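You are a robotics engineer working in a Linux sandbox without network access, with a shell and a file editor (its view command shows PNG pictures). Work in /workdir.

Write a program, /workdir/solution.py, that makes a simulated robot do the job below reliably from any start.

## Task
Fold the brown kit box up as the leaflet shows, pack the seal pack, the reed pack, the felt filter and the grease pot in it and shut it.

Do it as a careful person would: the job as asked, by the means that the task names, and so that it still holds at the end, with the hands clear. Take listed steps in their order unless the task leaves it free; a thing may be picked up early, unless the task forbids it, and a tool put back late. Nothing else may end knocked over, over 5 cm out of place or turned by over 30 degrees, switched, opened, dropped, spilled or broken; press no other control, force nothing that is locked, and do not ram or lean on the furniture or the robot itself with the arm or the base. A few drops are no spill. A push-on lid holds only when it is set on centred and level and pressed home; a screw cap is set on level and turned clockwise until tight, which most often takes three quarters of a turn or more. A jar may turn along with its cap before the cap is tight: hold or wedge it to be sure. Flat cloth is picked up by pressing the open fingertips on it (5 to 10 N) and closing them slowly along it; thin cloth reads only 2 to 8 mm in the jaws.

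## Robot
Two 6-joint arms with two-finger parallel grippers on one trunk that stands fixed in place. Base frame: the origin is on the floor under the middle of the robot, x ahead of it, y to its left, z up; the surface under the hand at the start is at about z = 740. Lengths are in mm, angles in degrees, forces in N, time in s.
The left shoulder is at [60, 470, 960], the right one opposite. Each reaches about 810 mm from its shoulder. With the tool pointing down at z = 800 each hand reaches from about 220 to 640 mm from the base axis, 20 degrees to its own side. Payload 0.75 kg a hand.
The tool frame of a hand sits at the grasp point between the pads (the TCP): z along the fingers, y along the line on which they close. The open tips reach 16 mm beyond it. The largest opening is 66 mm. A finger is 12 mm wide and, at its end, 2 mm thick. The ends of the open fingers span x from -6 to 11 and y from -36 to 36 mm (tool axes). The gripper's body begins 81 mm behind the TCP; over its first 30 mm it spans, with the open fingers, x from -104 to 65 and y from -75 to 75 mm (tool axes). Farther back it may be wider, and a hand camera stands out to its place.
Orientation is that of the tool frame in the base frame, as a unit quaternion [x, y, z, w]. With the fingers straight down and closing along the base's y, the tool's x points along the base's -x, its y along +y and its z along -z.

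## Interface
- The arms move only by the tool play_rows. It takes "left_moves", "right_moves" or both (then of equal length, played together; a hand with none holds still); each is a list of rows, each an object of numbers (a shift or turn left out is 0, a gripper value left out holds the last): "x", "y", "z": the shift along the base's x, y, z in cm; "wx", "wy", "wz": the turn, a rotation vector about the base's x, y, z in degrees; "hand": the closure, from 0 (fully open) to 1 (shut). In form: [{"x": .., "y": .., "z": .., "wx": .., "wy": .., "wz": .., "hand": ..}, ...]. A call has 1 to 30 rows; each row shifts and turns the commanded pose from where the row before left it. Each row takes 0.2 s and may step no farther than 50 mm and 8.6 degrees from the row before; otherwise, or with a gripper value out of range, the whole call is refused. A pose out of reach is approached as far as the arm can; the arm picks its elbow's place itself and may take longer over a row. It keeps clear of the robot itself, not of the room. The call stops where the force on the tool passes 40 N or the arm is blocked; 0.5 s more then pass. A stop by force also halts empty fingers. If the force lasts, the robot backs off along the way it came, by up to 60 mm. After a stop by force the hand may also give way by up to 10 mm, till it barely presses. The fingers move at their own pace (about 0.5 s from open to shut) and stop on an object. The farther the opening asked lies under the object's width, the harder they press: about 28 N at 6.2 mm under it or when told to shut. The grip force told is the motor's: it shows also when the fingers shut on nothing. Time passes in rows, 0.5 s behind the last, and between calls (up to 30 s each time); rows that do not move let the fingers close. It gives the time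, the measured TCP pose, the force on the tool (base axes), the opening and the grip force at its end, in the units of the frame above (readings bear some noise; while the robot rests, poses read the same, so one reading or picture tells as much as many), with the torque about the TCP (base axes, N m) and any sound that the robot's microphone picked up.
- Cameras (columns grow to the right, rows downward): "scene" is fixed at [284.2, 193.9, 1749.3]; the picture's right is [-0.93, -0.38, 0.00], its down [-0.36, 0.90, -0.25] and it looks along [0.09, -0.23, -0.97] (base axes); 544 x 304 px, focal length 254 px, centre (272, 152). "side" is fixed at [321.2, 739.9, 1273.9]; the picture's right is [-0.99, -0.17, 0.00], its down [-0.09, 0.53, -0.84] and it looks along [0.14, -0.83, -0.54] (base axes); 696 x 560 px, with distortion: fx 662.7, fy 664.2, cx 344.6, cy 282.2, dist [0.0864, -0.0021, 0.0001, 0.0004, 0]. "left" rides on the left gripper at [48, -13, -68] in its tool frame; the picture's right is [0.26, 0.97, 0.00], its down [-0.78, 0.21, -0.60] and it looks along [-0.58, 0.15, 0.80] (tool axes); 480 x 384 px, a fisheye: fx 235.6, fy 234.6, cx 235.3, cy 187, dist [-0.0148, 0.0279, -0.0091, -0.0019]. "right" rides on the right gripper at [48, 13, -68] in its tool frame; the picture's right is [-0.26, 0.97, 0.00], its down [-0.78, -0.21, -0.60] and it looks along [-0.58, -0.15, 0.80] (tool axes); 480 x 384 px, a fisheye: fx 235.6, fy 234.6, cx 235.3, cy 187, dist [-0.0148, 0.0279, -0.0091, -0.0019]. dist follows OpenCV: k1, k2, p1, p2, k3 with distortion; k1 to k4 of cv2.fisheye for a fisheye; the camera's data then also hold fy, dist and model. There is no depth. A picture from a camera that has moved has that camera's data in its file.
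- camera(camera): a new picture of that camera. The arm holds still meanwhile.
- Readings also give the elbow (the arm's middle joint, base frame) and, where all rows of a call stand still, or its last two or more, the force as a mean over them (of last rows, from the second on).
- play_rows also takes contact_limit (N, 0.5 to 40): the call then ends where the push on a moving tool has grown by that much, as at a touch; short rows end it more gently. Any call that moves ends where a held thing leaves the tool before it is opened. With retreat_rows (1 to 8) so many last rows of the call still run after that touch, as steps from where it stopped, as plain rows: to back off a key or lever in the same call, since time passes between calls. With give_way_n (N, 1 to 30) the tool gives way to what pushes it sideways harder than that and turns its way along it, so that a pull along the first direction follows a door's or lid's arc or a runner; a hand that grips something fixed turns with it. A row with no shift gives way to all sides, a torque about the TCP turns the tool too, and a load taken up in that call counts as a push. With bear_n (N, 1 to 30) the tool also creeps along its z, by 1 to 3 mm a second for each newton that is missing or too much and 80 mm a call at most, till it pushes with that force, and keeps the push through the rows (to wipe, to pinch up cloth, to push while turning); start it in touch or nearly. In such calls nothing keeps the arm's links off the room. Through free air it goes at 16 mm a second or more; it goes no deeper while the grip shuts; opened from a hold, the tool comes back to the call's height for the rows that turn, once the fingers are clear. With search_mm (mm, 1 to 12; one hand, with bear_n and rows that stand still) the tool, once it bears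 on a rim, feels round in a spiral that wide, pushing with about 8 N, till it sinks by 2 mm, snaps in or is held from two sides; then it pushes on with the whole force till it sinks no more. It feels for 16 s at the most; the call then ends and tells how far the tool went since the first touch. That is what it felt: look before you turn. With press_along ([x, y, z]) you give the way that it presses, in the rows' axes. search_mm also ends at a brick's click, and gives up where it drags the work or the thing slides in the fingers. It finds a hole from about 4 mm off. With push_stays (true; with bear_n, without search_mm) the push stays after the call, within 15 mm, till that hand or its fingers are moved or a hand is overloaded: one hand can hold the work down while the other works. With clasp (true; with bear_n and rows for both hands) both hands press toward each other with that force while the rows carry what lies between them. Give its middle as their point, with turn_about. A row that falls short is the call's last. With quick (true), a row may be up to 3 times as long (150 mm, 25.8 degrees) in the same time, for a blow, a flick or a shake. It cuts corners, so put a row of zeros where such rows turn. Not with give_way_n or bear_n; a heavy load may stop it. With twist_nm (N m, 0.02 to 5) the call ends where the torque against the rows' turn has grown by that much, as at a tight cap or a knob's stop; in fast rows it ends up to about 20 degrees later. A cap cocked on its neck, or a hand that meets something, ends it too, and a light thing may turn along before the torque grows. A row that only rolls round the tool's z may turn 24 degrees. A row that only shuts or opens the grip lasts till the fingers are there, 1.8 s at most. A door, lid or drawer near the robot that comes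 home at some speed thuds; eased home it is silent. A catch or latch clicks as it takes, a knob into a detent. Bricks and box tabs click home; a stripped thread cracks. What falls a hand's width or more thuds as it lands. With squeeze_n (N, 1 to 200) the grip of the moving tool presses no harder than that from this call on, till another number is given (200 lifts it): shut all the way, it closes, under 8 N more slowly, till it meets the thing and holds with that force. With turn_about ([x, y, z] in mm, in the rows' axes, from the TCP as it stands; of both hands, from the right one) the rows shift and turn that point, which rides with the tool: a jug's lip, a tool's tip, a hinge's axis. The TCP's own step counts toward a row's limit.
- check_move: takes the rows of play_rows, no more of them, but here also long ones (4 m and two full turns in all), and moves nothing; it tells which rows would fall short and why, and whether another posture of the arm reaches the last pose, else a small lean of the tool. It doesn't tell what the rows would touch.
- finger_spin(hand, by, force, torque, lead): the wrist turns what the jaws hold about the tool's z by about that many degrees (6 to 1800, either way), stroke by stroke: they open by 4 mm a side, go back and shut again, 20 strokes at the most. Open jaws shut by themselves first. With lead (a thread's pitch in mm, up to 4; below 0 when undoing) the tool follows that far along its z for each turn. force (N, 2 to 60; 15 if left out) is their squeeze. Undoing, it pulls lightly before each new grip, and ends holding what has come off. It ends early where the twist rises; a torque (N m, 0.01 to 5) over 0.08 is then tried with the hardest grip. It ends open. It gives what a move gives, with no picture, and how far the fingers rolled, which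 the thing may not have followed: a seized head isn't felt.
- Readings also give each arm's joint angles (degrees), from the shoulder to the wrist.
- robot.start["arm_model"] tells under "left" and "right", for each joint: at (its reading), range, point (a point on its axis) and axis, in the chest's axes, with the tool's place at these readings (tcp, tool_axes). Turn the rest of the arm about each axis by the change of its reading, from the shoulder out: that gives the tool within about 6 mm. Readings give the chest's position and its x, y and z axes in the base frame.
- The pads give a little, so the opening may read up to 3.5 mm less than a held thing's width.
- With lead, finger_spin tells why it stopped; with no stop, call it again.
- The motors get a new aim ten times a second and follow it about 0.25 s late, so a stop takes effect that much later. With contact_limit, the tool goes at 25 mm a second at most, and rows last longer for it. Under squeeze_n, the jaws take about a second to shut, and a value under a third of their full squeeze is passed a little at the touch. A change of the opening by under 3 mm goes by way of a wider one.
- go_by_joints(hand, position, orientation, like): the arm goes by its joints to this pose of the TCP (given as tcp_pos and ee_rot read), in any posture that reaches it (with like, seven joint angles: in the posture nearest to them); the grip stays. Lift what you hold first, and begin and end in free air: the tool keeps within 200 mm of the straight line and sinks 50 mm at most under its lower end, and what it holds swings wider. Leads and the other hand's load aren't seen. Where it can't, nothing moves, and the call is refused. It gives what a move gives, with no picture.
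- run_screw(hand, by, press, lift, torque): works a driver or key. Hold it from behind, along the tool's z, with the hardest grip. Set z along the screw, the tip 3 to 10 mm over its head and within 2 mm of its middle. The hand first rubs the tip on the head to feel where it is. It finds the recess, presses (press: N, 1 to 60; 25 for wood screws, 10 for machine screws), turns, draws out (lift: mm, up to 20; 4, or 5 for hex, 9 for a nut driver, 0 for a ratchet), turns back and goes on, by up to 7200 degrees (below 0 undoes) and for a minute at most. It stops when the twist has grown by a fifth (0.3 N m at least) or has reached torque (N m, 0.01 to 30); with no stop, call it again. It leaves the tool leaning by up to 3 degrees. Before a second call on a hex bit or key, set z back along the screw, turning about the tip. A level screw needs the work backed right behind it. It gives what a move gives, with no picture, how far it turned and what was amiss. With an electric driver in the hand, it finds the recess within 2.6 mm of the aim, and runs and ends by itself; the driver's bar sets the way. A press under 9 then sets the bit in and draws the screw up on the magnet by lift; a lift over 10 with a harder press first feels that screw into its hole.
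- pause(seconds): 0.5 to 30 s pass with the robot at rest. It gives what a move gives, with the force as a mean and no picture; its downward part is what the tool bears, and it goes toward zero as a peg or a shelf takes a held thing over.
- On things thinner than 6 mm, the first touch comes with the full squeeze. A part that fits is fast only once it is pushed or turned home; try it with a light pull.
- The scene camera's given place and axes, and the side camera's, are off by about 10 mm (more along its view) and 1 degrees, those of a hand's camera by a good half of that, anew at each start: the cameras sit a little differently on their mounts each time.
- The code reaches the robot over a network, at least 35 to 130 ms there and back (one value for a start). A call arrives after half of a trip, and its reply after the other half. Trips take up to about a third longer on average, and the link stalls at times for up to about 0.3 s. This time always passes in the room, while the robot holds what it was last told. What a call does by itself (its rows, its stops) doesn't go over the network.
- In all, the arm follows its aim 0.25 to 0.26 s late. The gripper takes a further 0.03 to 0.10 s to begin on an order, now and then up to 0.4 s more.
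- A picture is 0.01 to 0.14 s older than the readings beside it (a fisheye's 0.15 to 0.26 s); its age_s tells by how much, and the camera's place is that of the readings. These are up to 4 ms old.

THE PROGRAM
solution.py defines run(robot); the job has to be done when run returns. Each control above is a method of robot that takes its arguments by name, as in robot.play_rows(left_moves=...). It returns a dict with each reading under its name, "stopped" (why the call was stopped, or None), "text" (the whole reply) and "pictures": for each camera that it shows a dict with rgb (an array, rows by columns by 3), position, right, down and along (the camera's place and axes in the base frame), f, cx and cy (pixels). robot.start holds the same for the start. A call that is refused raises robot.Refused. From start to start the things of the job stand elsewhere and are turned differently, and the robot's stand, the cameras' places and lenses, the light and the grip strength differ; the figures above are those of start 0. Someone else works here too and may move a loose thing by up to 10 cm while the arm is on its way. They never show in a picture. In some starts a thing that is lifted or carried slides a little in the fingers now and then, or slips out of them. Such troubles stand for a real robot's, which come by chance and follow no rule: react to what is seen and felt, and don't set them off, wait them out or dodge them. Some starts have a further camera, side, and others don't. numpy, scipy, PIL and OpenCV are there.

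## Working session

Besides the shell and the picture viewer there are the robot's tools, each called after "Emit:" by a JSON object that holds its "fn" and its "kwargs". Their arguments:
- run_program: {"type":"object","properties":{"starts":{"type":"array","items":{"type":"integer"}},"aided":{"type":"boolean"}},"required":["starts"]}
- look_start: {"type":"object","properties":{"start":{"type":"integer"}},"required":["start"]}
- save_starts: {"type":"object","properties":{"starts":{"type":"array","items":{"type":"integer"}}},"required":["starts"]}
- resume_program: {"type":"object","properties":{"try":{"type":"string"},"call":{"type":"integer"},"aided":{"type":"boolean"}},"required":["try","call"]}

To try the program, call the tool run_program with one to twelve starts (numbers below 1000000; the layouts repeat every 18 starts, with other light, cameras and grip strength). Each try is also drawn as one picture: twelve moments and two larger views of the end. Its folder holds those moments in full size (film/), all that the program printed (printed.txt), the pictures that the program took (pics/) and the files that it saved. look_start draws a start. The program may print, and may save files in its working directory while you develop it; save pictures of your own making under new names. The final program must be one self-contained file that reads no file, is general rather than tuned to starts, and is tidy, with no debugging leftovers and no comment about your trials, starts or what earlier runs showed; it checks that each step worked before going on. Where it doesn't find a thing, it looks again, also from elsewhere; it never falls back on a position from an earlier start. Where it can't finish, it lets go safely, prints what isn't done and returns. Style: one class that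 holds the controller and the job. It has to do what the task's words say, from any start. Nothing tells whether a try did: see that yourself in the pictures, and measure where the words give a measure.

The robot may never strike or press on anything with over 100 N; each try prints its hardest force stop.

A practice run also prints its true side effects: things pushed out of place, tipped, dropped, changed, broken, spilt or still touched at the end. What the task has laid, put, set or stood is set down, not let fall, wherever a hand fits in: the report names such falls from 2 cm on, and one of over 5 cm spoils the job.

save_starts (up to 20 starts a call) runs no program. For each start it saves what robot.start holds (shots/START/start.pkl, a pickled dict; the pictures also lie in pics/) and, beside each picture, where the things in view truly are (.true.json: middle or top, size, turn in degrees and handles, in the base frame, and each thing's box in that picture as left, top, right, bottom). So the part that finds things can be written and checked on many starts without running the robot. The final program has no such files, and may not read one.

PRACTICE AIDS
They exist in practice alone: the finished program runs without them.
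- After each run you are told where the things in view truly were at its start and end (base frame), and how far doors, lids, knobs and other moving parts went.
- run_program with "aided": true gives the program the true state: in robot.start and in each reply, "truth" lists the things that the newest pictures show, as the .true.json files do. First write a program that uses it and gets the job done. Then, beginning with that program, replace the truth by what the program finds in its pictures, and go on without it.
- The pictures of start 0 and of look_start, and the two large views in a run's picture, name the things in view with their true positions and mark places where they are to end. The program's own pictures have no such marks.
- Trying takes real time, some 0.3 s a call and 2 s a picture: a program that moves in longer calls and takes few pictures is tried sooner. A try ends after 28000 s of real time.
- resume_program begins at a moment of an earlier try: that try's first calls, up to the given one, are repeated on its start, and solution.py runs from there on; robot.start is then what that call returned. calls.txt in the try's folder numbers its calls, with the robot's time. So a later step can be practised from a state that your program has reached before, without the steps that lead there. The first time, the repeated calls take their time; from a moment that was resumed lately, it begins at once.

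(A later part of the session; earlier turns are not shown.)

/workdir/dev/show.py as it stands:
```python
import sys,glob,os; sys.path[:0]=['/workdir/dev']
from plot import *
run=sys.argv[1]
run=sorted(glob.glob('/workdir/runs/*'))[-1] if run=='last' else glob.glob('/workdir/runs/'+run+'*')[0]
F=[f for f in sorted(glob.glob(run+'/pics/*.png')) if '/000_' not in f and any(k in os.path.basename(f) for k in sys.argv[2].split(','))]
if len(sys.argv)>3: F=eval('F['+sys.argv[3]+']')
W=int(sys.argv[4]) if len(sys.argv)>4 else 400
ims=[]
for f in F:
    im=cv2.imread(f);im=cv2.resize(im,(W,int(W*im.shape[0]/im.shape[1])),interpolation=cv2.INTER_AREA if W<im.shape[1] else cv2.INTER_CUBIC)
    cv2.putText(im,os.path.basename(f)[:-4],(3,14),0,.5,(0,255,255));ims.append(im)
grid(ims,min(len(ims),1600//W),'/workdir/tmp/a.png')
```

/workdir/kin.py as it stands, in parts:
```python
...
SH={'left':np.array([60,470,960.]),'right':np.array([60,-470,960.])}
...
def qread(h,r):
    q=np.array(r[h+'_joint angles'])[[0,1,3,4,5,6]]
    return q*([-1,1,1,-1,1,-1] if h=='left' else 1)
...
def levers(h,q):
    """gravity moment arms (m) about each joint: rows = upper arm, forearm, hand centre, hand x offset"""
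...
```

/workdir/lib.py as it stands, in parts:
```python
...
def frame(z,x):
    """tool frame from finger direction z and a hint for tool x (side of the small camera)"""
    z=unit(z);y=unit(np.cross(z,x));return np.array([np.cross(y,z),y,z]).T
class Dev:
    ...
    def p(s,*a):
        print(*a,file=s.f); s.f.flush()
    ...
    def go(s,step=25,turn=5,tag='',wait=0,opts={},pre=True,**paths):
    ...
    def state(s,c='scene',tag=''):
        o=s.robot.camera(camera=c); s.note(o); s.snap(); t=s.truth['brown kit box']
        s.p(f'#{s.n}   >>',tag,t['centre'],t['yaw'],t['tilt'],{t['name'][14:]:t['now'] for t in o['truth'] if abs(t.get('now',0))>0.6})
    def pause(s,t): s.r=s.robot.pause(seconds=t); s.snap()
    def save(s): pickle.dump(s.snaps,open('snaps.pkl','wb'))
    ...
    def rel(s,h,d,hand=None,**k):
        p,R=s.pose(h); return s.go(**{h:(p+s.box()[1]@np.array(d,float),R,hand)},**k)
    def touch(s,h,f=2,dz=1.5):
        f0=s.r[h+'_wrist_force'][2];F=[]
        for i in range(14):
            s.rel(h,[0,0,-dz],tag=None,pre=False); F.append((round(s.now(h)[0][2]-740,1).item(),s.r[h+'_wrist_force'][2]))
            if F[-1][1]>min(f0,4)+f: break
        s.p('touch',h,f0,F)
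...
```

Emit:
{"fn": "resume_program", "kwargs": {"try": "012_start12", "call": 24, "aided": true}}

```text
start 12: the program ran to its end; ended at 143 s after 37 calls; force stops 0; side effects: kit box is still touched; picture: runs/013_start12/film.png
truly, at the start (base frame, mm): brown kit box middle [409.0, -28.0, 741.0], turned -171.0 degrees; seal pack middle [495.0, 354.0, 750.0], turned -125.0 degrees; brown kit box inside top [409.0, -30.0, 743.0], turned -171.0 degrees; reed pack middle [653.0, 356.0, 749.0], turned -38.0 degrees; felt filter middle [459.0, -431.0, 750.0], turned 19.0 degrees; grease pot middle [387.0, -447.0, 750.0], turned -8.0 degrees; brown kit box inner wall middle [383.0, 137.0, 741.0], turned to -0.0 degrees (shut 90.0, open 0.0); brown kit box wall top middle [388.0, 108.0, 741.0], turned to -0.0 degrees (shut 90.0, open 0.0); brown kit box front wall middle [392.0, 79.0, 741.0], turned to -0.0 degrees (shut 90.0, open 0.0); brown kit box right front ear middle [276.0, 59.0, 741.0], turned to -0.0 degrees (shut 90.0, open 0.0); brown kit box right back ear middle [309.0, -153.0, 741.0], turned to 0.0 degrees (shut 90.0, open 0.0); brown kit box right side middle [292.0, -47.0, 741.0], turned to 0.0 degrees (shut 90.0, open 0.0); brown kit box left front ear middle [509.0, 96.0, 741.0], turned to -0.0 degrees (shut 90.0, open 0.0); brown kit box right lid wing middle [337.0, -257.0, 741.0], turned to 0.0 degrees (shut 90.0, open 0.0); brown kit box back wall middle [426.0, -135.0, 741.0], turned to -0.0 degrees (shut 90.0, open 0.0); brown kit box lid middle [442.0, -237.0, 741.0], turned to 0.0 degrees (shut 90.0, open 0.0)
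truly, at the end (base frame, mm): brown kit box middle [411.0, -27.0, 741.0], turned -171.0 degrees; seal pack middle [495.0, 354.0, 750.0], turned -125.0 degrees; brown kit box inside top [411.0, -29.0, 743.0], turned -171.0 degrees; reed pack middle [653.0, 356.0, 749.0], turned -38.0 degrees; felt filter middle [459.0, -431.0, 750.0], turned 19.0 degrees; grease pot middle [387.0, -447.0, 750.0], turned -8.0 degrees; brown kit box inner wall middle [386.0, 139.0, 742.0], turned to 0.0 degrees (shut 90.0, open 0.0); brown kit box wall top middle [390.0, 110.0, 742.0], turned to -0.1 degrees (shut 90.0, open 0.0); brown kit box front wall middle [395.0, 80.0, 742.0], turned to 0.0 degrees (shut 90.0, open 0.0); brown kit box right side middle [294.0, -45.0, 742.0], turned to 0.0 degrees (shut 90.0, open 0.0); brown kit box back wall middle [428.0, -134.0, 741.0], turned to 0.0 degrees (shut 90.0, open 0.0); brown kit box left side middle [528.0, -9.0, 742.0], turned to 0.0 degrees (shut 90.0, open 0.0); brown kit box right front ear middle [278.0, 61.0, 742.0], turned to 0.0 degrees (shut 90.0, open 0.0); brown kit box right back ear middle [311.0, -151.0, 742.0], turned to 0.0 degrees (shut 90.0, open 0.0); brown kit box left front ear middle [511.0, 97.0, 742.0], turned to -0.0 degrees (shut 90.0, open 0.0); brown kit box left back ear middle [544.0, -115.0, 742.0], turned to 0.0 degrees (shut 90.0, open 0.0)
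truly, parts that move: brown kit box inner wall turns from 90 (shut) to 0 (open) degrees: -0 at the start, -0 to 4.6 on the way, 0 at the end; brown kit box wall top turns from 90 (shut) to 0 (open) degrees: -0 at the start, -0.1 to 4.9 on the way, -0.1 at the end; brown kit box front wall turns from 90 (shut) to 0 (open) degrees: -0 at the start, -0 to 5.4 on the way, 0 at the end; brown kit box right front ear turns from 90 (shut) to 0 (open) degrees: -0 at the start, -0 to -0 on the way, 0 at the end; brown kit box right back ear turns from 90 (shut) to 0 (open) degrees: 0 at the start, 0 to 0 on the way, 0 at the end; brown kit box right side turns from 90 (shut) to 0 (open) degrees: 0 at the start, 0 to 0 on the way, 0 at the end; brown kit box left front ear turns from 90 (shut) to 0 (open) degrees: -0 at the start, -0 to -0 on the way, -0 at the end; brown kit box right lid wing turns from 90 (shut) to 0 (open) degrees: 0 at the start, 0 to 0 on the way, 0 at the end
```

```bash
cd /workdir && cat $(ls -d runs/* | tail -1)/log.txt; python3 dev/show.py last left,side 0:16 400
```

```text
#25 28.5 fold l [   9.  -145.3   55.4] err [-1.   1.4 -0.7] F [ 0.6 -1.7 -5.4] op 66.0
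#26   >> held [410.0, -28.0, 741.0] -171.0 0 {}
F [0.5, 0.4, -5.4]
#28 33.2 back l [   9.4 -156.    22.3] err [-0.6  0.8 -1.9] F [-1.6  2.7  3.9] op 66.0
#29   >> free [410.0, -28.0, 741.0] -171.0 0 {}
#31   >> later [410.0, -28.0, 741.0] -171.0 0 {}
#32 48.3 fold l [   8.9 -123.8   84.6] err [-1.1  1.5  0.4] F [ 0.2 -1.5 -6.8] op 66.0
#33   >> held [410.0, -28.0, 741.0] -171.0 0 {}
F [1.3, 1.4, -5.4]
#35 54.2 back l [  10.1 -154.9   31.2] err [-0.  -0.5 -1.9] F [-1.4  2.6  3.7] op 66.0
#36   >> free [410.0, -27.0, 741.0] -171.0 0 {}
#38   >> later [410.0, -27.0, 741.0] -171.0 0 {}
#39 70.6 fold l [  8.9 -94.4 102.5] err [-1.1  1.5 -0. ] F [ 6.  -9.2  0.2] op 66.0
#40   >> held [410.0, -27.0, 741.0] -171.0 0 {}
F [-5.9, 7.4, 1.2]
#42 77.2 back l [   9.6 -151.8   39.9] err [-0.4  1.3 -2. ] F [-1.5  3.   4.1] op 66.0
#43   >> free [410.0, -27.0, 741.0] -171.0 0 {}
#45   >> later [411.0, -27.0, 741.0] -171.0 0 {}
#47 95.7 fold l [  8.2 -62.6 108.7] err [-1.8  0.3 -0.2] F [  6.3 -10.6   0.5] op 66.0
#48   >> held [411.0, -27.0, 741.0] -171.0 0 {}
F [-6.3, 7.4, 0.7]
#50 103.2 back l [  10.1 -150.7   47.8] err [ 0.1 -0.7 -2.7] F [-0.9  1.8  2.9] op 66.0
#51   >> free [411.0, -27.0, 741.0] -171.0 0 {}
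#53   >> later [411.0, -27.0, 741.0] -171.0 0 {}
#55 123.5 fold l [ -1.9 -33.6 105.6] err [-11.9 -10.6   4.5] F [  8.5 -35.6  11.1] op 63.5
#56   >> held [411.0, -27.0, 741.0] -171.0 0 {}
F [-12.1, 29.8, 10.1]
#58 131.9 back l [  11.8 -143.5   58.8] err [ 1.8  1.7 -1.9] F [-0.5  2.7  3.3] op 66.0
#59   >> free [411.0, -27.0, 741.0] -171.0 0 {}
#61   >> later [411.0, -27.0, 741.0] -171.0 0 {}
```

View /workdir/tmp/a.png

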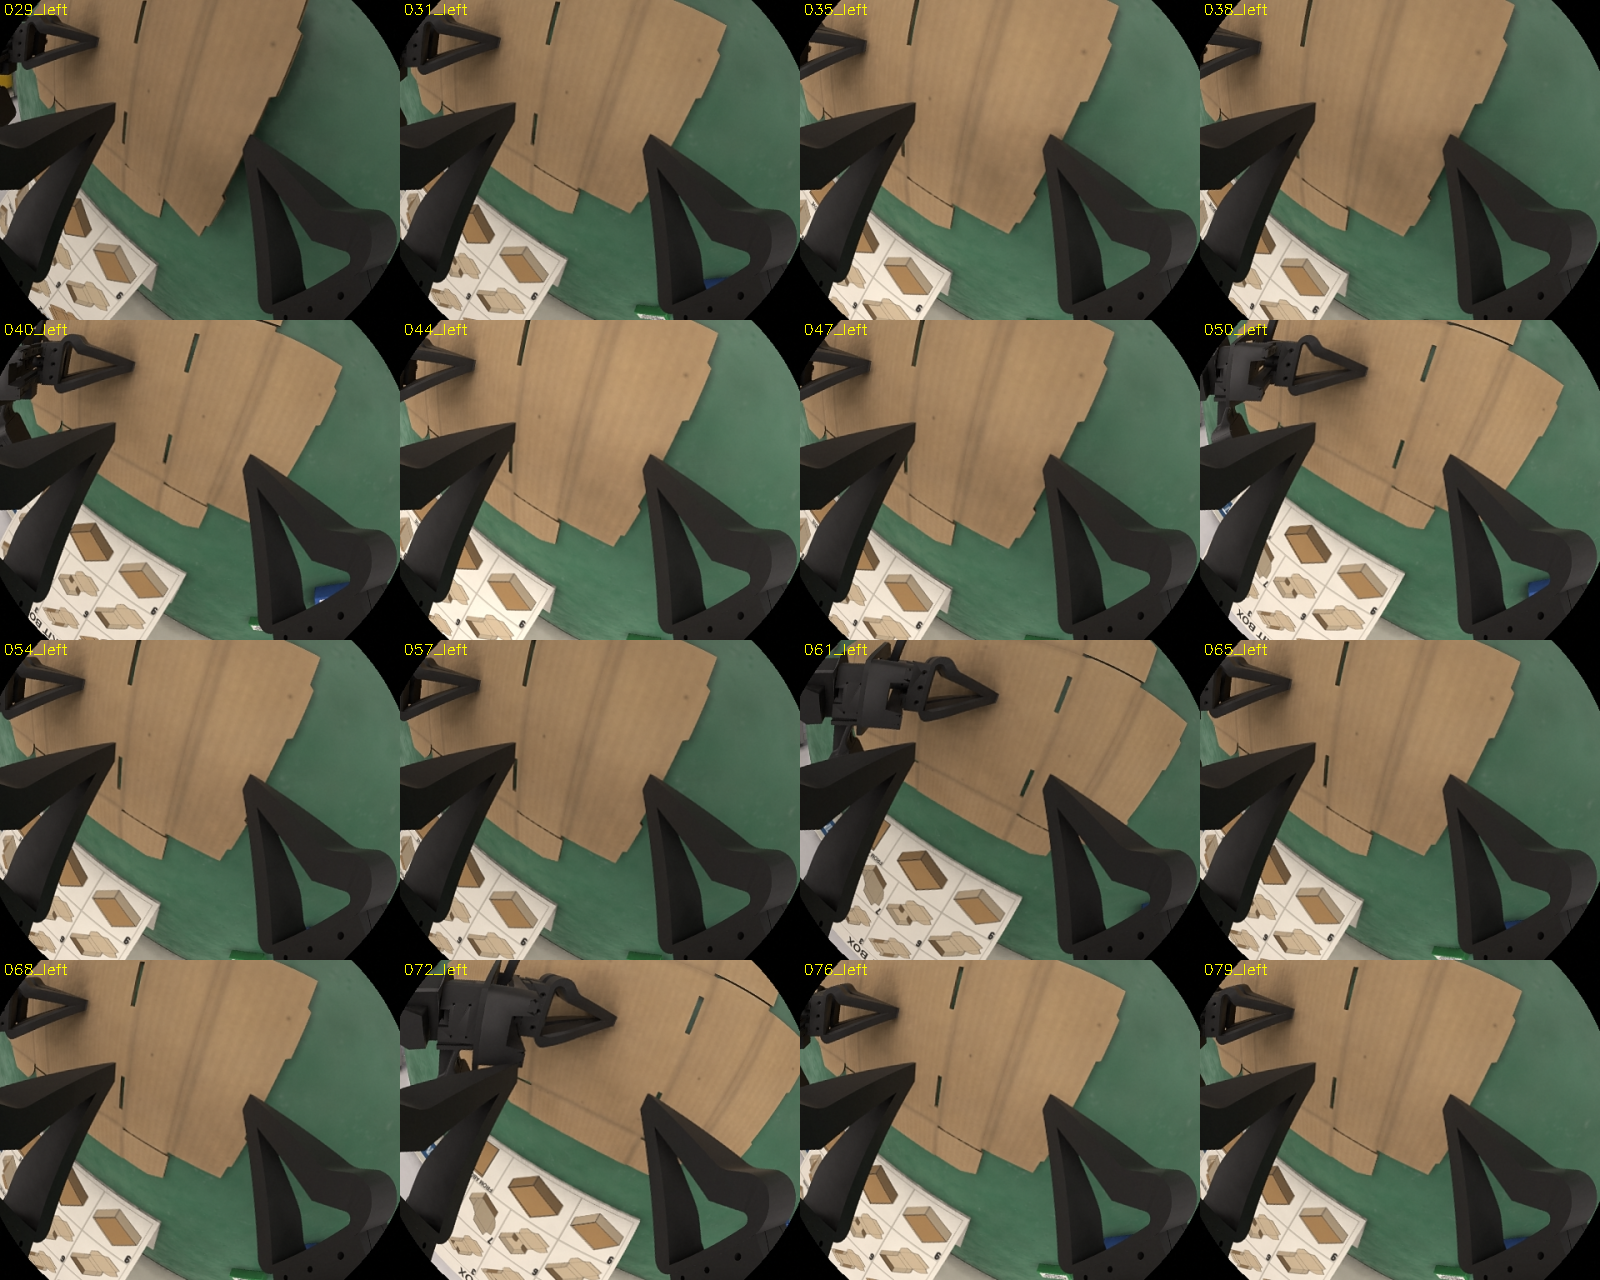

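```bash
cd /workdir && cat > solution.py <<'E'
import sys,os
sys.path.insert(0,'/workdir')
from lib import *
S=lambda a:np.sin(np.radians(a)); C=lambda a:np.cos(np.radians(a))
def run(robot):
    d=Dev(robot,12,('012_start12',30))
    for h in SH:
        d.cmd[h]=(np.array(d.r[h+'_tcp_pos']),Rot.from_quat(d.r[h+'_ee_rot']).as_matrix()); d.q[h]=qread(h,d.r)+d.off[h]
    d.state('left')
    d.p(d.r['right_wrist_force'])
    d.rel('left',[0,-20,3]); d.state('left'); d.pause(2); d.state('left'); d.pause(10); d.state('left')
    d.save()
E
```

```text
(no output)
```

Emit:
{"fn": "resume_program", "kwargs": {"try": "012_start12", "call": 30, "aided": true}}

```text
start 12: the program ran to its end; ended at 46 s after 7 calls; force stops 1, the hardest at 40 N; side effects: kit box is still touched; picture: runs/014_start12/film.png
truly, at the start (base frame, mm): brown kit box middle [409.0, -28.0, 741.0], turned -171.0 degrees; seal pack middle [495.0, 354.0, 750.0], turned -125.0 degrees; brown kit box inside top [409.0, -30.0, 743.0], turned -171.0 degrees; reed pack middle [653.0, 356.0, 749.0], turned -38.0 degrees; felt filter middle [459.0, -431.0, 750.0], turned 19.0 degrees; grease pot middle [387.0, -447.0, 750.0], turned -8.0 degrees; brown kit box inner wall middle [383.0, 137.0, 741.0], turned to -0.0 degrees (shut 90.0, open 0.0); brown kit box wall top middle [388.0, 108.0, 741.0], turned to -0.0 degrees (shut 90.0, open 0.0); brown kit box front wall middle [392.0, 79.0, 741.0], turned to -0.0 degrees (shut 90.0, open 0.0); brown kit box right front ear middle [276.0, 59.0, 741.0], turned to -0.0 degrees (shut 90.0, open 0.0); brown kit box right back ear middle [309.0, -153.0, 741.0], turned to 0.0 degrees (shut 90.0, open 0.0); brown kit box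 right side middle [292.0, -47.0, 741.0], turned to 0.0 degrees (shut 90.0, open 0.0); brown kit box left front ear middle [509.0, 96.0, 741.0], turned to -0.0 degrees (shut 90.0, open 0.0); brown kit box right lid wing middle [337.0, -257.0, 741.0], turned to 0.0 degrees (shut 90.0, open 0.0); brown kit box back wall middle [426.0, -135.0, 741.0], turned to -0.0 degrees (shut 90.0, open 0.0); brown kit box lid middle [442.0, -237.0, 741.0], turned to 0.0 degrees (shut 90.0, open 0.0)
truly, at the end (base frame, mm): brown kit box middle [416.0, -53.0, 741.0], turned -176.0 degrees; seal pack middle [495.0, 354.0, 750.0], turned -125.0 degrees; brown kit box inside top [416.0, -55.0, 743.0], turned -176.0 degrees; reed pack middle [653.0, 356.0, 749.0], turned -38.0 degrees; felt filter middle [459.0, -431.0, 750.0], turned 19.0 degrees; grease pot middle [387.0, -447.0, 750.0], turned -8.0 degrees; brown kit box inner wall middle [406.0, 114.0, 747.0], turned to 11.0 degrees (shut 90.0, open 0.0); brown kit box front wall middle [409.0, 55.0, 742.0], turned to 0.2 degrees (shut 90.0, open 0.0); brown kit box wall top middle [407.0, 85.0, 742.0], turned to 0.6 degrees (shut 90.0, open 0.0); brown kit box right side middle [298.0, -60.0, 742.0], turned to 0.2 degrees (shut 90.0, open 0.0); brown kit box right front ear middle [291.0, 47.0, 742.0], turned to 0.2 degrees (shut 90.0, open 0.0); brown kit box back wall middle [423.0, -161.0, 741.0], turned to 0.0 degrees (shut 90.0, open 0.0); brown kit box left side middle [534.0, -46.0, 742.0], turned to 0.2 degrees (shut 90.0, open 0.0); brown kit box left front ear middle [527.0, 62.0, 742.0], turned to 0.0 degrees (shut 90.0, open 0.0); brown kit box right back ear middle [305.0, -168.0, 742.0], turned to 0.0 degrees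 (shut 90.0, open 0.0); brown kit box left back ear middle [540.0, -153.0, 742.0], turned to 0.2 degrees (shut 90.0, open 0.0)
truly, parts that move: brown kit box inner wall turns from 90 (shut) to 0 (open) degrees: -0 at the start, -0 to 24.6 on the way, 11 at the end; brown kit box wall top turns from 90 (shut) to 0 (open) degrees: -0 at the start, -0 to 12.1 on the way, 0.6 at the end; brown kit box front wall turns from 90 (shut) to 0 (open) degrees: -0 at the start, -0.1 to 6.3 on the way, 0.2 at the end; brown kit box right front ear turns from 90 (shut) to 0 (open) degrees: -0 at the start, -0 to 0.2 on the way, 0.2 at the end; brown kit box right back ear turns from 90 (shut) to 0 (open) degrees: 0 at the start, 0 to 0 on the way, 0 at the end; brown kit box right side turns from 90 (shut) to 0 (open) degrees: 0 at the start, 0 to 0.2 on the way, 0.2 at the end; brown kit box left front ear turns from 90 (shut) to 0 (open) degrees: -0 at the start, -0 to -0 on the way, 0 at the end; brown kit box right lid wing turns from 90 (shut) to 0 (open) degrees: 0 at the start, 0 to 0 on the way, 0 at the end
```

```bash
cd /workdir && cat $(ls -d runs/* | tail -1)/log.txt
```

```text
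#31   >>  [416.0, -53.0, 741.0] -176.0 0 {'inner wall': 24.3, 'wall top': 9.5, 'front wall': 1.8}
[0.5, -0.8, 2.2]
#32 32.6  l [   4.7 -181.5   69.5] err [-2.2  4.2  5.6] F [-6.6  4.9 -6.4] op 66.0
#33   >>  [416.0, -53.0, 741.0] -176.0 0 {'inner wall': 11.0}
#35   >>  [416.0, -53.0, 741.0] -176.0 0 {'inner wall': 11.0}
#37   >>  [416.0, -53.0, 741.0] -176.0 0 {'inner wall': 11.0}
```

```bash
cd /workdir && tail -9 runs/014_start12/calls.txt | cut -c1-150; cat > solution.py <<'E'
import sys,os
sys.path.insert(0,'/workdir')
from lib import *
S=lambda a:np.sin(np.radians(a)); C=lambda a:np.cos(np.radians(a))
def run(robot):
    d=Dev(robot,12,('014_start12',33))
    x=[1,0,0]
    def P(v,h,tilt,hand=0,Y=33):
        z=[0,S(tilt),-C(tilt)]
        return d.P([10,v,h],z,x,hand,-Y*np.sign(frame([0,0,-1],x)[1,1]))
    def E(f,a,b,t=25,k=4,hand=0,Y=33):
        return P(-81.5-53*C(f)-6.6*C(f+a)-(52.3-k)*C(f+a+b),53*S(f)+6.6*S(f+a)+(52.3-k)*S(f+a+b),t,hand,Y)
    def ang(): return [d.truth[k]['now'] for k in ('front wall','wall top','inner wall')]
    try:
        zr=[-.1,-.8,-1]; xr=[1,0,0]
        d.rel('right',[0,0,30])
        d.go(right=[d.P([15,50,40],zr,xr,1),d.P([15,50,10],zr,xr,1)],step=10)
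        d.touch('right',16,3)
        d.go(left=[P(-205,20,55),P(-205,3,55),P(-186,3,55)],step=6,tag='under'); d.state('left')
        for tgt in [(15,15,20),(30,25,25),(45,30,30),(60,35,35),(80,40,40)]:
            a0=np.array(ang()); tgt=np.array(tgt)
            d.go(left=[E(*(a0+(tgt-a0)*s),t=np.clip(70-sum(a0+(tgt-a0)*s)*.7,10,55),k=12) for s in np.linspace(0,1,5)],step=6,tag='fold'); d.state('left','held')
            d.go(left=[E(*(tgt*s),t=np.clip(70-sum(tgt*s)*.7,10,55),k=12) for s in (.8,.6,.4,.3)],step=6,tag='back'); d.state('left','free')
    except Exception as e: d.p(repr(e))
    d.save()
E
```

```text
29 29.3 s camera
30 31.5 s play_rows
31 31.6 s camera
32 32.6 s play_rows
33 32.6 s camera
34 35.2 s pause
35 35.3 s camera
36 45.9 s pause
37 45.9 s camera
```

Emit:
{"fn": "resume_program", "kwargs": {"try": "014_start12", "call": 33, "aided": true}}

```text
start 12: the program ran to its end; ended at 95 s after 34 calls; force stops 1, the hardest at 40 N; side effects: kit box is still touched; picture: runs/015_start12/film.png
truly, at the start (base frame, mm): brown kit box middle [409.0, -28.0, 741.0], turned -171.0 degrees; seal pack middle [495.0, 354.0, 750.0], turned -125.0 degrees; brown kit box inside top [409.0, -30.0, 743.0], turned -171.0 degrees; reed pack middle [653.0, 356.0, 749.0], turned -38.0 degrees; felt filter middle [459.0, -431.0, 750.0], turned 19.0 degrees; grease pot middle [387.0, -447.0, 750.0], turned -8.0 degrees; brown kit box inner wall middle [383.0, 137.0, 741.0], turned to -0.0 degrees (shut 90.0, open 0.0); brown kit box wall top middle [388.0, 108.0, 741.0], turned to -0.0 degrees (shut 90.0, open 0.0); brown kit box front wall middle [392.0, 79.0, 741.0], turned to -0.0 degrees (shut 90.0, open 0.0); brown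 kit box right front ear middle [276.0, 59.0, 741.0], turned to -0.0 degrees (shut 90.0, open 0.0); brown kit box right back ear middle [309.0, -153.0, 741.0], turned to 0.0 degrees (shut 90.0, open 0.0); brown kit box right side middle [292.0, -47.0, 741.0], turned to 0.0 degrees (shut 90.0, open 0.0); brown kit box left front ear middle [509.0, 96.0, 741.0], turned to -0.0 degrees (shut 90.0, open 0.0); brown kit box right lid wing middle [337.0, -257.0, 741.0], turned to 0.0 degrees (shut 90.0, open 0.0); brown kit box back wall middle [426.0, -135.0, 741.0], turned to -0.0 degrees (shut 90.0, open 0.0); brown kit box lid middle [442.0, -237.0, 741.0], turned to 0.0 degrees (shut 90.0, open 0.0)
truly, at the end (base frame, mm): brown kit box middle [419.0, -53.0, 741.0], turned -177.0 degrees; seal pack middle [495.0, 354.0, 750.0], turned -125.0 degrees; brown kit box inside top [419.0, -55.0, 743.0], turned -177.0 degrees; reed pack middle [653.0, 356.0, 749.0], turned -38.0 degrees; felt filter middle [459.0, -431.0, 750.0], turned 19.0 degrees; grease pot middle [387.0, -447.0, 750.0], turned -8.0 degrees; brown kit box back wall middle [425.0, -161.0, 741.0], turned to 0.1 degrees (shut 90.0, open 0.0); brown kit box inner wall middle [411.0, 114.0, 746.0], turned to 10.0 degrees (shut 90.0, open 0.0); brown kit box wall top middle [412.0, 85.0, 742.0], turned to -0.5 degrees (shut 90.0, open 0.0); brown kit box front wall middle [414.0, 55.0, 742.0], turned to 0.1 degrees (shut 90.0, open 0.0); brown kit box right side middle [301.0, -59.0, 742.0], turned to 0.2 degrees (shut 90.0, open 0.0); brown kit box right back ear middle [307.0, -166.0, 742.0], turned to 0.1 degrees (shut 90.0, open 0.0); brown kit box left side middle [537.0, -47.0, 742.0], turned to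 0.2 degrees (shut 90.0, open 0.0); brown kit box left back ear middle [543.0, -155.0, 742.0], turned to 0.2 degrees (shut 90.0, open 0.0); brown kit box right front ear middle [296.0, 48.0, 742.0], turned to 0.2 degrees (shut 90.0, open 0.0); brown kit box lid middle [430.0, -264.0, 742.0], turned to -0.1 degrees (shut 90.0, open 0.0)
truly, parts that move: brown kit box inner wall turns from 90 (shut) to 0 (open) degrees: -0 at the start, -0 to 24.6 on the way, 10 at the end; brown kit box wall top turns from 90 (shut) to 0 (open) degrees: -0 at the start, -0.5 to 9.5 on the way, -0.5 at the end; brown kit box front wall turns from 90 (shut) to 0 (open) degrees: -0 at the start, -0 to 1.8 on the way, 0.1 at the end; brown kit box right front ear turns from 90 (shut) to 0 (open) degrees: -0 at the start, -0 to 0.2 on the way, 0.2 at the end; brown kit box right back ear turns from 90 (shut) to 0 (open) degrees: 0 at the start, 0 to 0.1 on the way, 0.1 at the end; brown kit box right side turns from 90 (shut) to 0 (open) degrees: 0 at the start, 0 to 0.2 on the way, 0.2 at the end; brown kit box left front ear turns from 90 (shut) to 0 (open) degrees: -0 at the start, -0 to -0 on the way, 0 at the end; brown kit box right lid wing turns from 90 (shut) to 0 (open) degrees: 0 at the start, 0 to 0 on the way, 0 at the end
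```

```bash
cd /workdir && cat $(ls -d runs/* | tail -1)/log.txt; python3 dev/show.py last left,side 0:16 320
```

```text
#34 33.9  r [ 19.1 -36.1  43.2] err [-3.6 -2.2  6.5] F [-2.9 -2.6 -6. ] op 0.0
#35 37.2  r [ 9.5 45.7 21.9] err [-5.5 -4.3 11.9] F [7.4 4.3 4.3] op 0.0
touch right 4.3 [(17.6, 4.7), (14.6, 4.5), (10.7, 6.1), (8.3, 4.0), (7.0, 6.1), (6.2, 9.0), (5.9, 11.3), (5.5, 15.1), (5.7, 20.3)]
#45 47.2 under l [   9.9 -171.7   33.1] err [-4.  -4.8  3.1] F [ 10.2 -18.3   7. ] op 66.0
#46   >>  [417.0, -53.0, 741.0] -177.0 0 {'inner wall': 7.5}
#47 50.1 fold l [   7.3 -133.5   73.8] err [-3.7  4.9  7. ] F [ 1.8 -1.8 -5.8] op 66.0
#48   >> held [418.0, -54.0, 741.0] -177.0 0 {'inner wall': 10.0}
#49 52.4 back l [   8.3 -158.1   48.8] err [-1.7  2.7  6.2] F [-2.1  2.6  2.3] op 66.0
#50   >> free [418.0, -54.0, 741.0] -177.0 0 {'inner wall': 10.0}
#51 56.9 fold l [   8.5 -103.3   84.3] err [-2.5  2.9  4.7] F [  7.8 -11.    0.4] op 66.0
#52   >> held [419.0, -54.0, 741.0] -177.0 0 {'inner wall': 10.0}
#53 60.0 back l [   9.3 -155.3   60.9] err [-0.7  1.9  7.9] F [-2.   1.3  3.5] op 66.0
#54   >> free [419.0, -54.0, 741.0] -177.0 0 {'inner wall': 10.0}
#55 65.7 fold l [  7.2 -73.6  94.9] err [-2.8  4.2  6.4] F [  8.6 -13.7   0. ] op 66.0
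#56   >> held [419.0, -54.0, 741.0] -177.0 0 {'inner wall': 10.0}
#57 69.4 back l [   8.4 -148.9   66.5] err [-1.6  2.5  6.1] F [-0.8  2.7  2.8] op 66.0
#58   >> free [419.0, -54.0, 741.0] -177.0 0 {'inner wall': 10.0}
#59 76.1 fold l [  8.7 -46.   95.5] err [-1.3  2.   6.4] F [  9.1 -15.2  -1.6] op 66.0
#60   >> held [419.0, -53.0, 741.0] -177.0 0 {'inner wall': 10.0}
#61 80.6 back l [   8.2 -142.7   75.3] err [-1.8  2.1  8. ] F [-1.6  1.3  2.8] op 66.0
#62   >> free [419.0, -53.0, 741.0] -177.0 0 {'inner wall': 10.0}
#64 89.9 fold l [  7.6 -13.6  81.7] err [-2.4  3.4  4.2] F [ 11.  -18.7  -1. ] op 66.0
#65   >> held [419.0, -53.0, 741.0] -177.0 0 {'inner wall': 10.0}
#66 95.3 back l [   7.7 -132.9   81.8] err [-2.3  2.8  6.9] F [-8.4  7.8 -4.2] op 66.0
#67   >> free [419.0, -53.0, 741.0] -177.0 0 {'inner wall': 10.0}
```

```bash
cd /workdir && python3 - <<'E'
s=open('solution.py').read()
s=s.replace("        d.rel('right',[0,0,30])\n","""        for h in SH:
            q=ik(h,*d.cmd[h]); d.cmd[h]=fk(h,q-SAG*levers(h,q))
        d.rel('right',[0,0,30])
""").replace("d.state('left','held')\n","d.state('left','held')\n            if sum(ang())<20: break\n")
open('solution.py','w').write(s)
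E
```

```text
(no output)
```

Emit:
{"fn": "resume_program", "kwargs": {"try": "014_start12", "call": 33, "aided": true}}

```text
start 12: the program ran to its end; ended at 85 s after 28 calls; force stops 1, the hardest at 40 N; side effects: kit box is still touched; picture: runs/016_start12/film.png
truly, at the start (base frame, mm): brown kit box middle [409.0, -28.0, 741.0], turned -171.0 degrees; seal pack middle [495.0, 354.0, 750.0], turned -125.0 degrees; brown kit box inside top [409.0, -30.0, 743.0], turned -171.0 degrees; reed pack middle [653.0, 356.0, 749.0], turned -38.0 degrees; felt filter middle [459.0, -431.0, 750.0], turned 19.0 degrees; grease pot middle [387.0, -447.0, 750.0], turned -8.0 degrees; brown kit box inner wall middle [383.0, 137.0, 741.0], turned to -0.0 degrees (shut 90.0, open 0.0); brown kit box wall top middle [388.0, 108.0, 741.0], turned to -0.0 degrees (shut 90.0, open 0.0); brown kit box front wall middle [392.0, 79.0, 741.0], turned to -0.0 degrees (shut 90.0, open 0.0); brown kit box right front ear middle [276.0, 59.0, 741.0], turned to -0.0 degrees (shut 90.0, open 0.0); brown kit box right back ear middle [309.0, -153.0, 741.0], turned to 0.0 degrees (shut 90.0, open 0.0); brown kit box right side middle [292.0, -47.0, 741.0], turned to 0.0 degrees (shut 90.0, open 0.0); brown kit box left front ear middle [509.0, 96.0, 741.0], turned to -0.0 degrees (shut 90.0, open 0.0); brown kit box right lid wing middle [337.0, -257.0, 741.0], turned to 0.0 degrees (shut 90.0, open 0.0); brown kit box back wall middle [426.0, -135.0, 741.0], turned to -0.0 degrees (shut 90.0, open 0.0); brown kit box lid middle [442.0, -237.0, 741.0], turned to 0.0 degrees (shut 90.0, open 0.0)
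truly, at the end (base frame, mm): brown kit box middle [418.0, -52.0, 741.0], turned -176.0 degrees; seal pack middle [495.0, 354.0, 750.0], turned -125.0 degrees; brown kit box inside top [418.0, -53.0, 743.0], turned -176.0 degrees; reed pack middle [653.0, 356.0, 749.0], turned -38.0 degrees; felt filter middle [459.0, -431.0, 750.0], turned 19.0 degrees; grease pot middle [387.0, -447.0, 750.0], turned -8.0 degrees; brown kit box inner wall middle [410.0, 76.0, 814.0], turned to 12.4 degrees (shut 90.0, open 0.0); brown kit box wall top middle [410.0, 64.0, 787.0], turned to 2.1 degrees (shut 90.0, open 0.0); brown kit box back wall middle [424.0, -160.0, 741.0], turned to 0.1 degrees (shut 90.0, open 0.0); brown kit box front wall middle [411.0, 46.0, 763.0], turned to 53.0 degrees (shut 90.0, open 0.0); brown kit box right back ear middle [306.0, -166.0, 742.0], turned to 0.1 degrees (shut 90.0, open 0.0); brown kit box right side middle [300.0, -59.0, 742.0], turned to 0.2 degrees (shut 90.0, open 0.0); brown kit box left back ear middle [542.0, -152.0, 742.0], turned to 0.2 degrees (shut 90.0, open 0.0); brown kit box left side middle [535.0, -44.0, 742.0], turned to 0.2 degrees (shut 90.0, open 0.0); brown kit box right front ear middle [293.0, 48.0, 742.0], turned to 0.2 degrees (shut 90.0, open 0.0); brown kit box lid middle [431.0, -262.0, 742.0], turned to -0.1 degrees (shut 90.0, open 0.0)
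truly, parts that move: brown kit box inner wall turns from 90 (shut) to 0 (open) degrees: -0 at the start, -0 to 24.6 on the way, 12.4 at the end; brown kit box wall top turns from 90 (shut) to 0 (open) degrees: -0 at the start, -0 to 10.6 on the way, 2.1 at the end; brown kit box front wall turns from 90 (shut) to 0 (open) degrees: -0 at the start, -0 to 107.5 on the way, 53 at the end; brown kit box right front ear turns from 90 (shut) to 0 (open) degrees: -0 at the start, -0 to 0.2 on the way, 0.2 at the end; brown kit box right back ear turns from 90 (shut) to 0 (open) degrees: 0 at the start, 0 to 0.1 on the way, 0.1 at the end; brown kit box right side turns from 90 (shut) to 0 (open) degrees: 0 at the start, 0 to 0.2 on the way, 0.2 at the end; brown kit box left front ear turns from 90 (shut) to 0 (open) degrees: -0 at the start, -0 to -0 on the way, 0 at the end; brown kit box right lid wing turns from 90 (shut) to 0 (open) degrees: 0 at the start, 0 to 0 on the way, 0 at the end
```

```bash
cd /workdir && cat $(ls -d runs/* | tail -1)/log.txt; python3 dev/show.py last left,side 0:16 320
```

```text
#34 33.9  r [ 23.7 -32.9  32.6] err [ 1.   1.1 -4.2] F [-7.6 -6.3 -6.7] op 0.0
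#35 37.2  r [15.9 50.9  7.4] err [ 0.9  0.9 -2.6] F [6.9 4.  4.5] op 0.0
touch right 4.5 [(6.0, 8.4), (6.2, 12.4), (5.4, 16.5), (6.1, 21.8)]
#40 43.2 under l [  11.6 -166.6   28.1] err [ 1.6  0.5 -2. ] F [ 5.9 -4.5  4.3] op 66.0
#41   >>  [416.0, -53.0, 741.0] -176.0 0 {'inner wall': 11.0}
#42 46.1 fold l [  12.2 -139.1   63. ] err [ 2.2 -1.8 -3.8] F [-0.2 -2.9 -6.7] op 66.0
#43   >> held [416.0, -53.0, 741.0] -176.0 0 {'inner wall': 22.5, 'wall top': 9.5, 'front wall': 17.2}
#44 48.3 back l [  14.8 -159.7   38.4] err [ 3.7  0.3 -4.3] F [-1.7  2.4  2.7] op 66.0
#45   >> free [417.0, -52.0, 741.0] -176.0 0 {'inner wall': 12.8, 'wall top': 2.4, 'front wall': 4.6}
#46 51.8 fold l [   8.9 -109.2   76.6] err [-1.1 -3.1 -2.9] F [  7.  -12.7   0.4] op 66.0
#47   >> held [417.0, -52.0, 741.0] -176.0 0 {'inner wall': 24.2, 'wall top': 10.6, 'front wall': 37.0}
#48 54.9 back l [  12.4 -156.9   48.7] err [ 2.4  0.3 -4.3] F [-1.9  1.9  3.3] op 66.0
#49   >> free [417.0, -52.0, 741.0] -176.0 0 {'inner wall': 12.3, 'wall top': 2.1, 'front wall': 15.1}
#50 59.4 fold l [  8.9 -79.5  86.3] err [-1.1 -1.7 -2.2] F [  7.4 -15.7   1.3] op 66.0
#51   >> held [417.0, -52.0, 741.0] -176.0 0 {'inner wall': 22.1, 'wall top': 9.1, 'front wall': 59.3}
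#52 63.2 back l [  10.9 -150.9   58.1] err [ 0.9  0.5 -2.4] F [-1.5  1.8  2.6] op 66.0
#53   >> free [417.0, -52.0, 741.0] -176.0 0 {'inner wall': 12.4, 'wall top': 2.1, 'front wall': 26.9}
#54 68.6 fold l [  9.6 -50.3  87.7] err [-0.4 -1.3 -1.4] F [  8.2 -16.5   1.6] op 66.0
#55   >> held [417.0, -52.0, 741.0] -176.0 0 {'inner wall': 17.6, 'wall top': 6.2, 'front wall': 81.8}
#56 73.2 back l [  11.9 -144.9   62.7] err [ 1.9 -0.1 -4.5] F [-1.5  1.8  2.9] op 66.0
#57   >> free [417.0, -52.0, 741.0] -176.0 0 {'inner wall': 12.4, 'wall top': 2.1, 'front wall': 38.7}
#58 79.3 fold l [ 10.1 -18.   77.8] err [ 0.1 -1.   0.4] F [  9.5 -19.2   1.3] op 66.0
#59   >> held [417.0, -52.0, 741.0] -176.0 0 {'inner wall': 15.6, 'wall top': 4.9, 'front wall': 107.5}
#60 84.8 back l [  11.5 -134.    72.7] err [ 0.5  1.8 -2.2] F [-6.4  8.  -4.5] op 66.0
#61   >> free [418.0, -52.0, 741.0] -176.0 0 {'inner wall': 12.4, 'wall top': 2.1, 'front wall': 53.0}
```

```bash
cd /workdir && cat > solution.py <<'E'
import sys,os
sys.path.insert(0,'/workdir')
from lib import *
S=lambda a:np.sin(np.radians(a)); C=lambda a:np.cos(np.radians(a))
def run(robot):
    d=Dev(robot,12,('016_start12',61))
    x=[1,0,0]
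    def P(v,h,tilt,hand=1):
        return d.P([10,v,h],[0,S(tilt),-C(tilt)],x,hand)
    def E(f,r=42,n=3):
        return P(-81.5-r*C(f)-n*S(f),1.5+r*S(f)-n*C(f)-2,np.interp(f,[50,100,140,180],[65,50,30,20]))
    try:
        d.go(left=[P(-200,50,60,0),P(-200,30,65),P(-130,28,65)],step=15)
        f0=50
        for f in [125,140,155,168,180]:
            d.go(left=[E(a) for a in np.linspace(f0,f,7)],step=6,tag='fold'); d.state('left','held')
            f0=f*.5-10
            d.go(left=[E(a) for a in np.linspace(f,f0,7)],step=6,tag='back'); d.state('left','free')
    except Exception as e: d.p(repr(e))
    d.save()
E
```

```text
(no output)
```

Emit:
{"fn": "resume_program", "kwargs": {"try": "016_start12", "call": 61, "aided": true}}

```text
start 12: the program ran to its end; ended at 88 s after 1 calls; force stops 2, the hardest at 40 N; side effects: kit box is still touched; picture: runs/017_start12/film.png
truly, at the start (base frame, mm): brown kit box middle [409.0, -28.0, 741.0], turned -171.0 degrees; seal pack middle [495.0, 354.0, 750.0], turned -125.0 degrees; brown kit box inside top [409.0, -30.0, 743.0], turned -171.0 degrees; reed pack middle [653.0, 356.0, 749.0], turned -38.0 degrees; felt filter middle [459.0, -431.0, 750.0], turned 19.0 degrees; grease pot middle [387.0, -447.0, 750.0], turned -8.0 degrees; brown kit box inner wall middle [383.0, 137.0, 741.0], turned to -0.0 degrees (shut 90.0, open 0.0); brown kit box wall top middle [388.0, 108.0, 741.0], turned to -0.0 degrees (shut 90.0, open 0.0); brown kit box front wall middle [392.0, 79.0, 741.0], turned to -0.0 degrees (shut 90.0, open 0.0); brown kit box right front ear middle [276.0, 59.0, 741.0], turned to -0.0 degrees (shut 90.0, open 0.0); brown kit box right back ear middle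 [309.0, -153.0, 741.0], turned to 0.0 degrees (shut 90.0, open 0.0); brown kit box right side middle [292.0, -47.0, 741.0], turned to 0.0 degrees (shut 90.0, open 0.0); brown kit box left front ear middle [509.0, 96.0, 741.0], turned to -0.0 degrees (shut 90.0, open 0.0); brown kit box right lid wing middle [337.0, -257.0, 741.0], turned to 0.0 degrees (shut 90.0, open 0.0); brown kit box back wall middle [426.0, -135.0, 741.0], turned to -0.0 degrees (shut 90.0, open 0.0); brown kit box lid middle [442.0, -237.0, 741.0], turned to 0.0 degrees (shut 90.0, open 0.0)
truly, at the end (base frame, mm): brown kit box middle [418.0, -52.0, 741.0], turned -176.0 degrees; seal pack middle [495.0, 354.0, 750.0], turned -125.0 degrees; brown kit box inside top [418.0, -53.0, 743.0], turned -176.0 degrees; reed pack middle [653.0, 356.0, 749.0], turned -38.0 degrees; felt filter middle [459.0, -431.0, 750.0], turned 19.0 degrees; grease pot middle [387.0, -447.0, 750.0], turned -8.0 degrees; brown kit box back wall middle [424.0, -160.0, 741.0], turned to 0.1 degrees (shut 90.0, open 0.0); brown kit box inner wall middle [409.0, 88.0, 804.0], turned to 11.1 degrees (shut 90.0, open 0.0); brown kit box wall top middle [410.0, 71.0, 780.0], turned to 1.1 degrees (shut 90.0, open 0.0); brown kit box front wall middle [411.0, 49.0, 760.0], turned to 43.5 degrees (shut 90.0, open 0.0); brown kit box right back ear middle [306.0, -166.0, 742.0], turned to 0.1 degrees (shut 90.0, open 0.0); brown kit box right side middle [300.0, -59.0, 742.0], turned to 0.2 degrees (shut 90.0, open 0.0); brown kit box left back ear middle [542.0, -152.0, 742.0], turned to 0.2 degrees (shut 90.0, open 0.0); brown kit box left side middle [535.0, -44.0, 742.0], turned to 0.2 degrees (shut 90.0, open 0.0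); brown kit box right front ear middle [293.0, 48.0, 742.0], turned to 0.2 degrees (shut 90.0, open 0.0); brown kit box left front ear middle [529.0, 63.0, 742.0], turned to 0.0 degrees (shut 90.0, open 0.0)
truly, parts that move: brown kit box inner wall turns from 90 (shut) to 0 (open) degrees: -0 at the start, -0 to 24.6 on the way, 11.1 at the end; brown kit box wall top turns from 90 (shut) to 0 (open) degrees: -0 at the start, -0 to 10.6 on the way, 1.1 at the end; brown kit box front wall turns from 90 (shut) to 0 (open) degrees: -0 at the start, -0 to 107.5 on the way, 43.5 at the end; brown kit box right front ear turns from 90 (shut) to 0 (open) degrees: -0 at the start, -0 to 0.2 on the way, 0.2 at the end; brown kit box right back ear turns from 90 (shut) to 0 (open) degrees: 0 at the start, 0 to 0.1 on the way, 0.1 at the end; brown kit box right side turns from 90 (shut) to 0 (open) degrees: 0 at the start, 0 to 0.2 on the way, 0.2 at the end; brown kit box left front ear turns from 90 (shut) to 0 (open) degrees: -0 at the start, -0 to -0 on the way, 0 at the end; brown kit box right lid wing turns from 90 (shut) to 0 (open) degrees: 0 at the start, 0 to 0 on the way, 0 at the end
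```

```bash
cd /workdir && cat $(ls -d runs/* | tail -1)/log.txt; python3 dev/show.py last left,side 0:16 320
```

```text
  ** ['stopped in row 12 (left hand): the force on the tool passed its limit at 40 N (the readings are from after the stop); the commanded pose is now the measured one']
RuntimeError('reach')
```

```bash
cd /workdir && sed -i 's/\[65,50,30,20\]/[56,50,30,20]/; s/d.go(left=\[P(-200,50,60,0),P(-200,30,65),P(-130,28,65)\],step=15)/d.rel("left",[0,-60,20]); d.go(left=[P(-200,40,56,0),P(-200,40,56),P(-125,36,56)],step=15)/; s/f0=50$/f0=55/; s/f0=f\*.5-10/f0=f*.5-14/' solution.py; cat solution.py | sed -n 12,20p
```

```text
    try:
        d.rel("left",[0,-60,20]); d.go(left=[P(-200,40,56,0),P(-200,40,56),P(-125,36,56)],step=15)
        f0=55
        for f in [125,140,155,168,180]:
            d.go(left=[E(a) for a in np.linspace(f0,f,7)],step=6,tag='fold'); d.state('left','held')
            f0=f*.5-14
            d.go(left=[E(a) for a in np.linspace(f,f0,7)],step=6,tag='back'); d.state('left','free')
    except Exception as e: d.p(repr(e))
    d.save()
```

Emit:
{"fn": "resume_program", "kwargs": {"try": "016_start12", "call": 61, "aided": true}}

```text
start 12: the program ran to its end; ended at 117 s after 15 calls; force stops 1, the hardest at 40 N; side effects: kit box is still touched; kit box front is still touched; picture: runs/018_start12/film.png
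truly, at the start (base frame, mm): brown kit box middle [409.0, -28.0, 741.0], turned -171.0 degrees; seal pack middle [495.0, 354.0, 750.0], turned -125.0 degrees; brown kit box inside top [409.0, -30.0, 743.0], turned -171.0 degrees; reed pack middle [653.0, 356.0, 749.0], turned -38.0 degrees; felt filter middle [459.0, -431.0, 750.0], turned 19.0 degrees; grease pot middle [387.0, -447.0, 750.0], turned -8.0 degrees; brown kit box inner wall middle [383.0, 137.0, 741.0], turned to -0.0 degrees (shut 90.0, open 0.0); brown kit box wall top middle [388.0, 108.0, 741.0], turned to -0.0 degrees (shut 90.0, open 0.0); brown kit box front wall middle [392.0, 79.0, 741.0], turned to -0.0 degrees (shut 90.0, open 0.0); brown kit box right front ear middle [276.0, 59.0, 741.0], turned to -0.0 degrees (shut 90.0, open 0.0); brown kit box right back ear middle [309.0, -153.0, 741.0], turned to 0.0 degrees (shut 90.0, open 0.0); brown kit box right side middle [292.0, -47.0, 741.0], turned to 0.0 degrees (shut 90.0, open 0.0); brown kit box left front ear middle [509.0, 96.0, 741.0], turned to -0.0 degrees (shut 90.0, open 0.0); brown kit box right lid wing middle [337.0, -257.0, 741.0], turned to 0.0 degrees (shut 90.0, open 0.0); brown kit box back wall middle [426.0, -135.0, 741.0], turned to -0.0 degrees (shut 90.0, open 0.0); brown kit box lid middle [442.0, -237.0, 741.0], turned to 0.0 degrees (shut 90.0, open 0.0)
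truly, at the end (base frame, mm): brown kit box middle [420.0, -53.0, 741.0], turned -177.0 degrees; seal pack middle [495.0, 354.0, 750.0], turned -125.0 degrees; brown kit box inside top [420.0, -55.0, 743.0], turned -177.0 degrees; reed pack middle [653.0, 356.0, 749.0], turned -38.0 degrees; felt filter middle [459.0, -431.0, 750.0], turned 19.0 degrees; grease pot middle [387.0, -447.0, 750.0], turned -8.0 degrees; brown kit box wall top middle [418.0, -16.0, 777.0], turned to 1.9 degrees (shut 90.0, open 0.0); brown kit box front wall middle [416.0, 7.0, 758.0], turned to 141.1 degrees (shut 90.0, open 0.0); brown kit box inner wall middle [419.0, -42.0, 790.0], turned to 12.2 degrees (shut 90.0, open 0.0); brown kit box back wall middle [425.0, -162.0, 741.0], turned to 0.0 degrees (shut 90.0, open 0.0); brown kit box right back ear middle [308.0, -167.0, 742.0], turned to 0.1 degrees (shut 90.0, open 0.0); brown kit box right side middle [302.0, -60.0, 741.0], turned to 0.0 degrees (shut 90.0, open 0.0); brown kit box right front ear middle [296.0, 48.0, 742.0], turned to 0.7 degrees (shut 90.0, open 0.0); brown kit box left back ear middle [543.0, -154.0, 742.0], turned to 0.3 degrees (shut 90.0, open 0.0); brown kit box left side middle [538.0, -47.0, 741.0], turned to -0.0 degrees (shut 90.0, open 0.0); brown kit box left front ear middle [532.0, 60.0, 741.0], turned to -0.0 degrees (shut 90.0, open 0.0)
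truly, parts that move: brown kit box inner wall turns from 90 (shut) to 0 (open) degrees: -0 at the start, -0 to 12.4 on the way, 12.2 at the end; brown kit box wall top turns from 90 (shut) to 0 (open) degrees: -0 at the start, -0 to 2.1 on the way, 1.9 at the end; brown kit box front wall turns from 90 (shut) to 0 (open) degrees: -0 at the start, -0 to 142.2 on the way, 141.1 at the end; brown kit box right front ear turns from 90 (shut) to 0 (open) degrees: -0 at the start, -0 to 0.7 on the way, 0.7 at the end; brown kit box right back ear turns from 90 (shut) to 0 (open) degrees: 0 at the start, 0 to 0.1 on the way, 0.1 at the end; brown kit box right side turns from 90 (shut) to 0 (open) degrees: 0 at the start, 0 to 0.2 on the way, 0 at the end; brown kit box left front ear turns from 90 (shut) to 0 (open) degrees: -0 at the start, -0 to -0 on the way, -0 at the end; brown kit box right lid wing turns from 90 (shut) to 0 (open) degrees: 0 at the start, 0 to 0 on the way, 0 at the end
```

```bash
cd /workdir && cat $(ls -d runs/* | tail -1)/log.txt; python3 dev/show.py last left,side 0:16 320
```

```text
#62 86.2  l [  10.7 -195.7   92. ] err [-0.3  0.1 -3. ] F [-7.9  6.2 -4.7] op 66.0
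#63 90.0  l [  10.6 -125.5   32.1] err [ 0.6 -0.5 -3.9] F [ 5.3 -5.5  5.2] op 0.0
#64 93.8 fold l [  7.9 -59.4  31.9] err [-2.1 -0.5 -3.8] F [  8.  -11.1   3.7] op 0.0
#65   >> held [418.0, -51.0, 741.0] -176.0 0 {'wall top': 2.1, 'front wall': 124.9, 'inner wall': 12.3}
#66 97.3 back l [  10.5 -111.5   25.5] err [ 0.5  0.1 -3.5] F [-1.7  3.2  2.9] op 0.0
#67   >> free [418.0, -51.0, 741.0] -176.0 0 {'wall top': 2.0, 'front wall': 62.8, 'inner wall': 12.3}
#68 100.8 fold l [  7.3 -51.1  27.4] err [-2.7  0.1 -1.4] F [  6.8 -11.4   4.3] op 0.0
#69   >> held [418.0, -51.0, 741.0] -176.0 0 {'wall top': 2.0, 'front wall': 137.1, 'inner wall': 12.3}
#70 104.3 back l [  12.6 -108.5   27.7] err [ 2.6 -1.  -4.9] F [-1.2  2.1  2.4] op 0.0
#71   >> free [418.0, -51.0, 741.0] -176.0 0 {'wall top': 2.0, 'front wall': 70.8, 'inner wall': 12.2}
#72 109.0 fold l [  7.6 -48.2  24.3] err [-2.4 -3.5  4.4] F [ 15.4 -32.   17.4] op 0.0
#73   >> held [418.0, -51.0, 741.0] -176.0 0 {'wall top': 2.0, 'front wall': 142.2, 'inner wall': 12.2}
#74 112.5 back l [  12.3 -102.5   32.5] err [ 2.3  1.5 -3.2] F [-2.2  2.2  3.5] op 0.0
#75   >> free [418.0, -52.0, 741.0] -176.0 0 {'wall top': 1.9, 'front wall': 77.6, 'inner wall': 12.2}
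  ** ['stopped in row 20 (left hand): the force on the tool passed its limit at 40 N (the readings are from after the stop); the commanded pose is now the measured one']
RuntimeError('reach')
```

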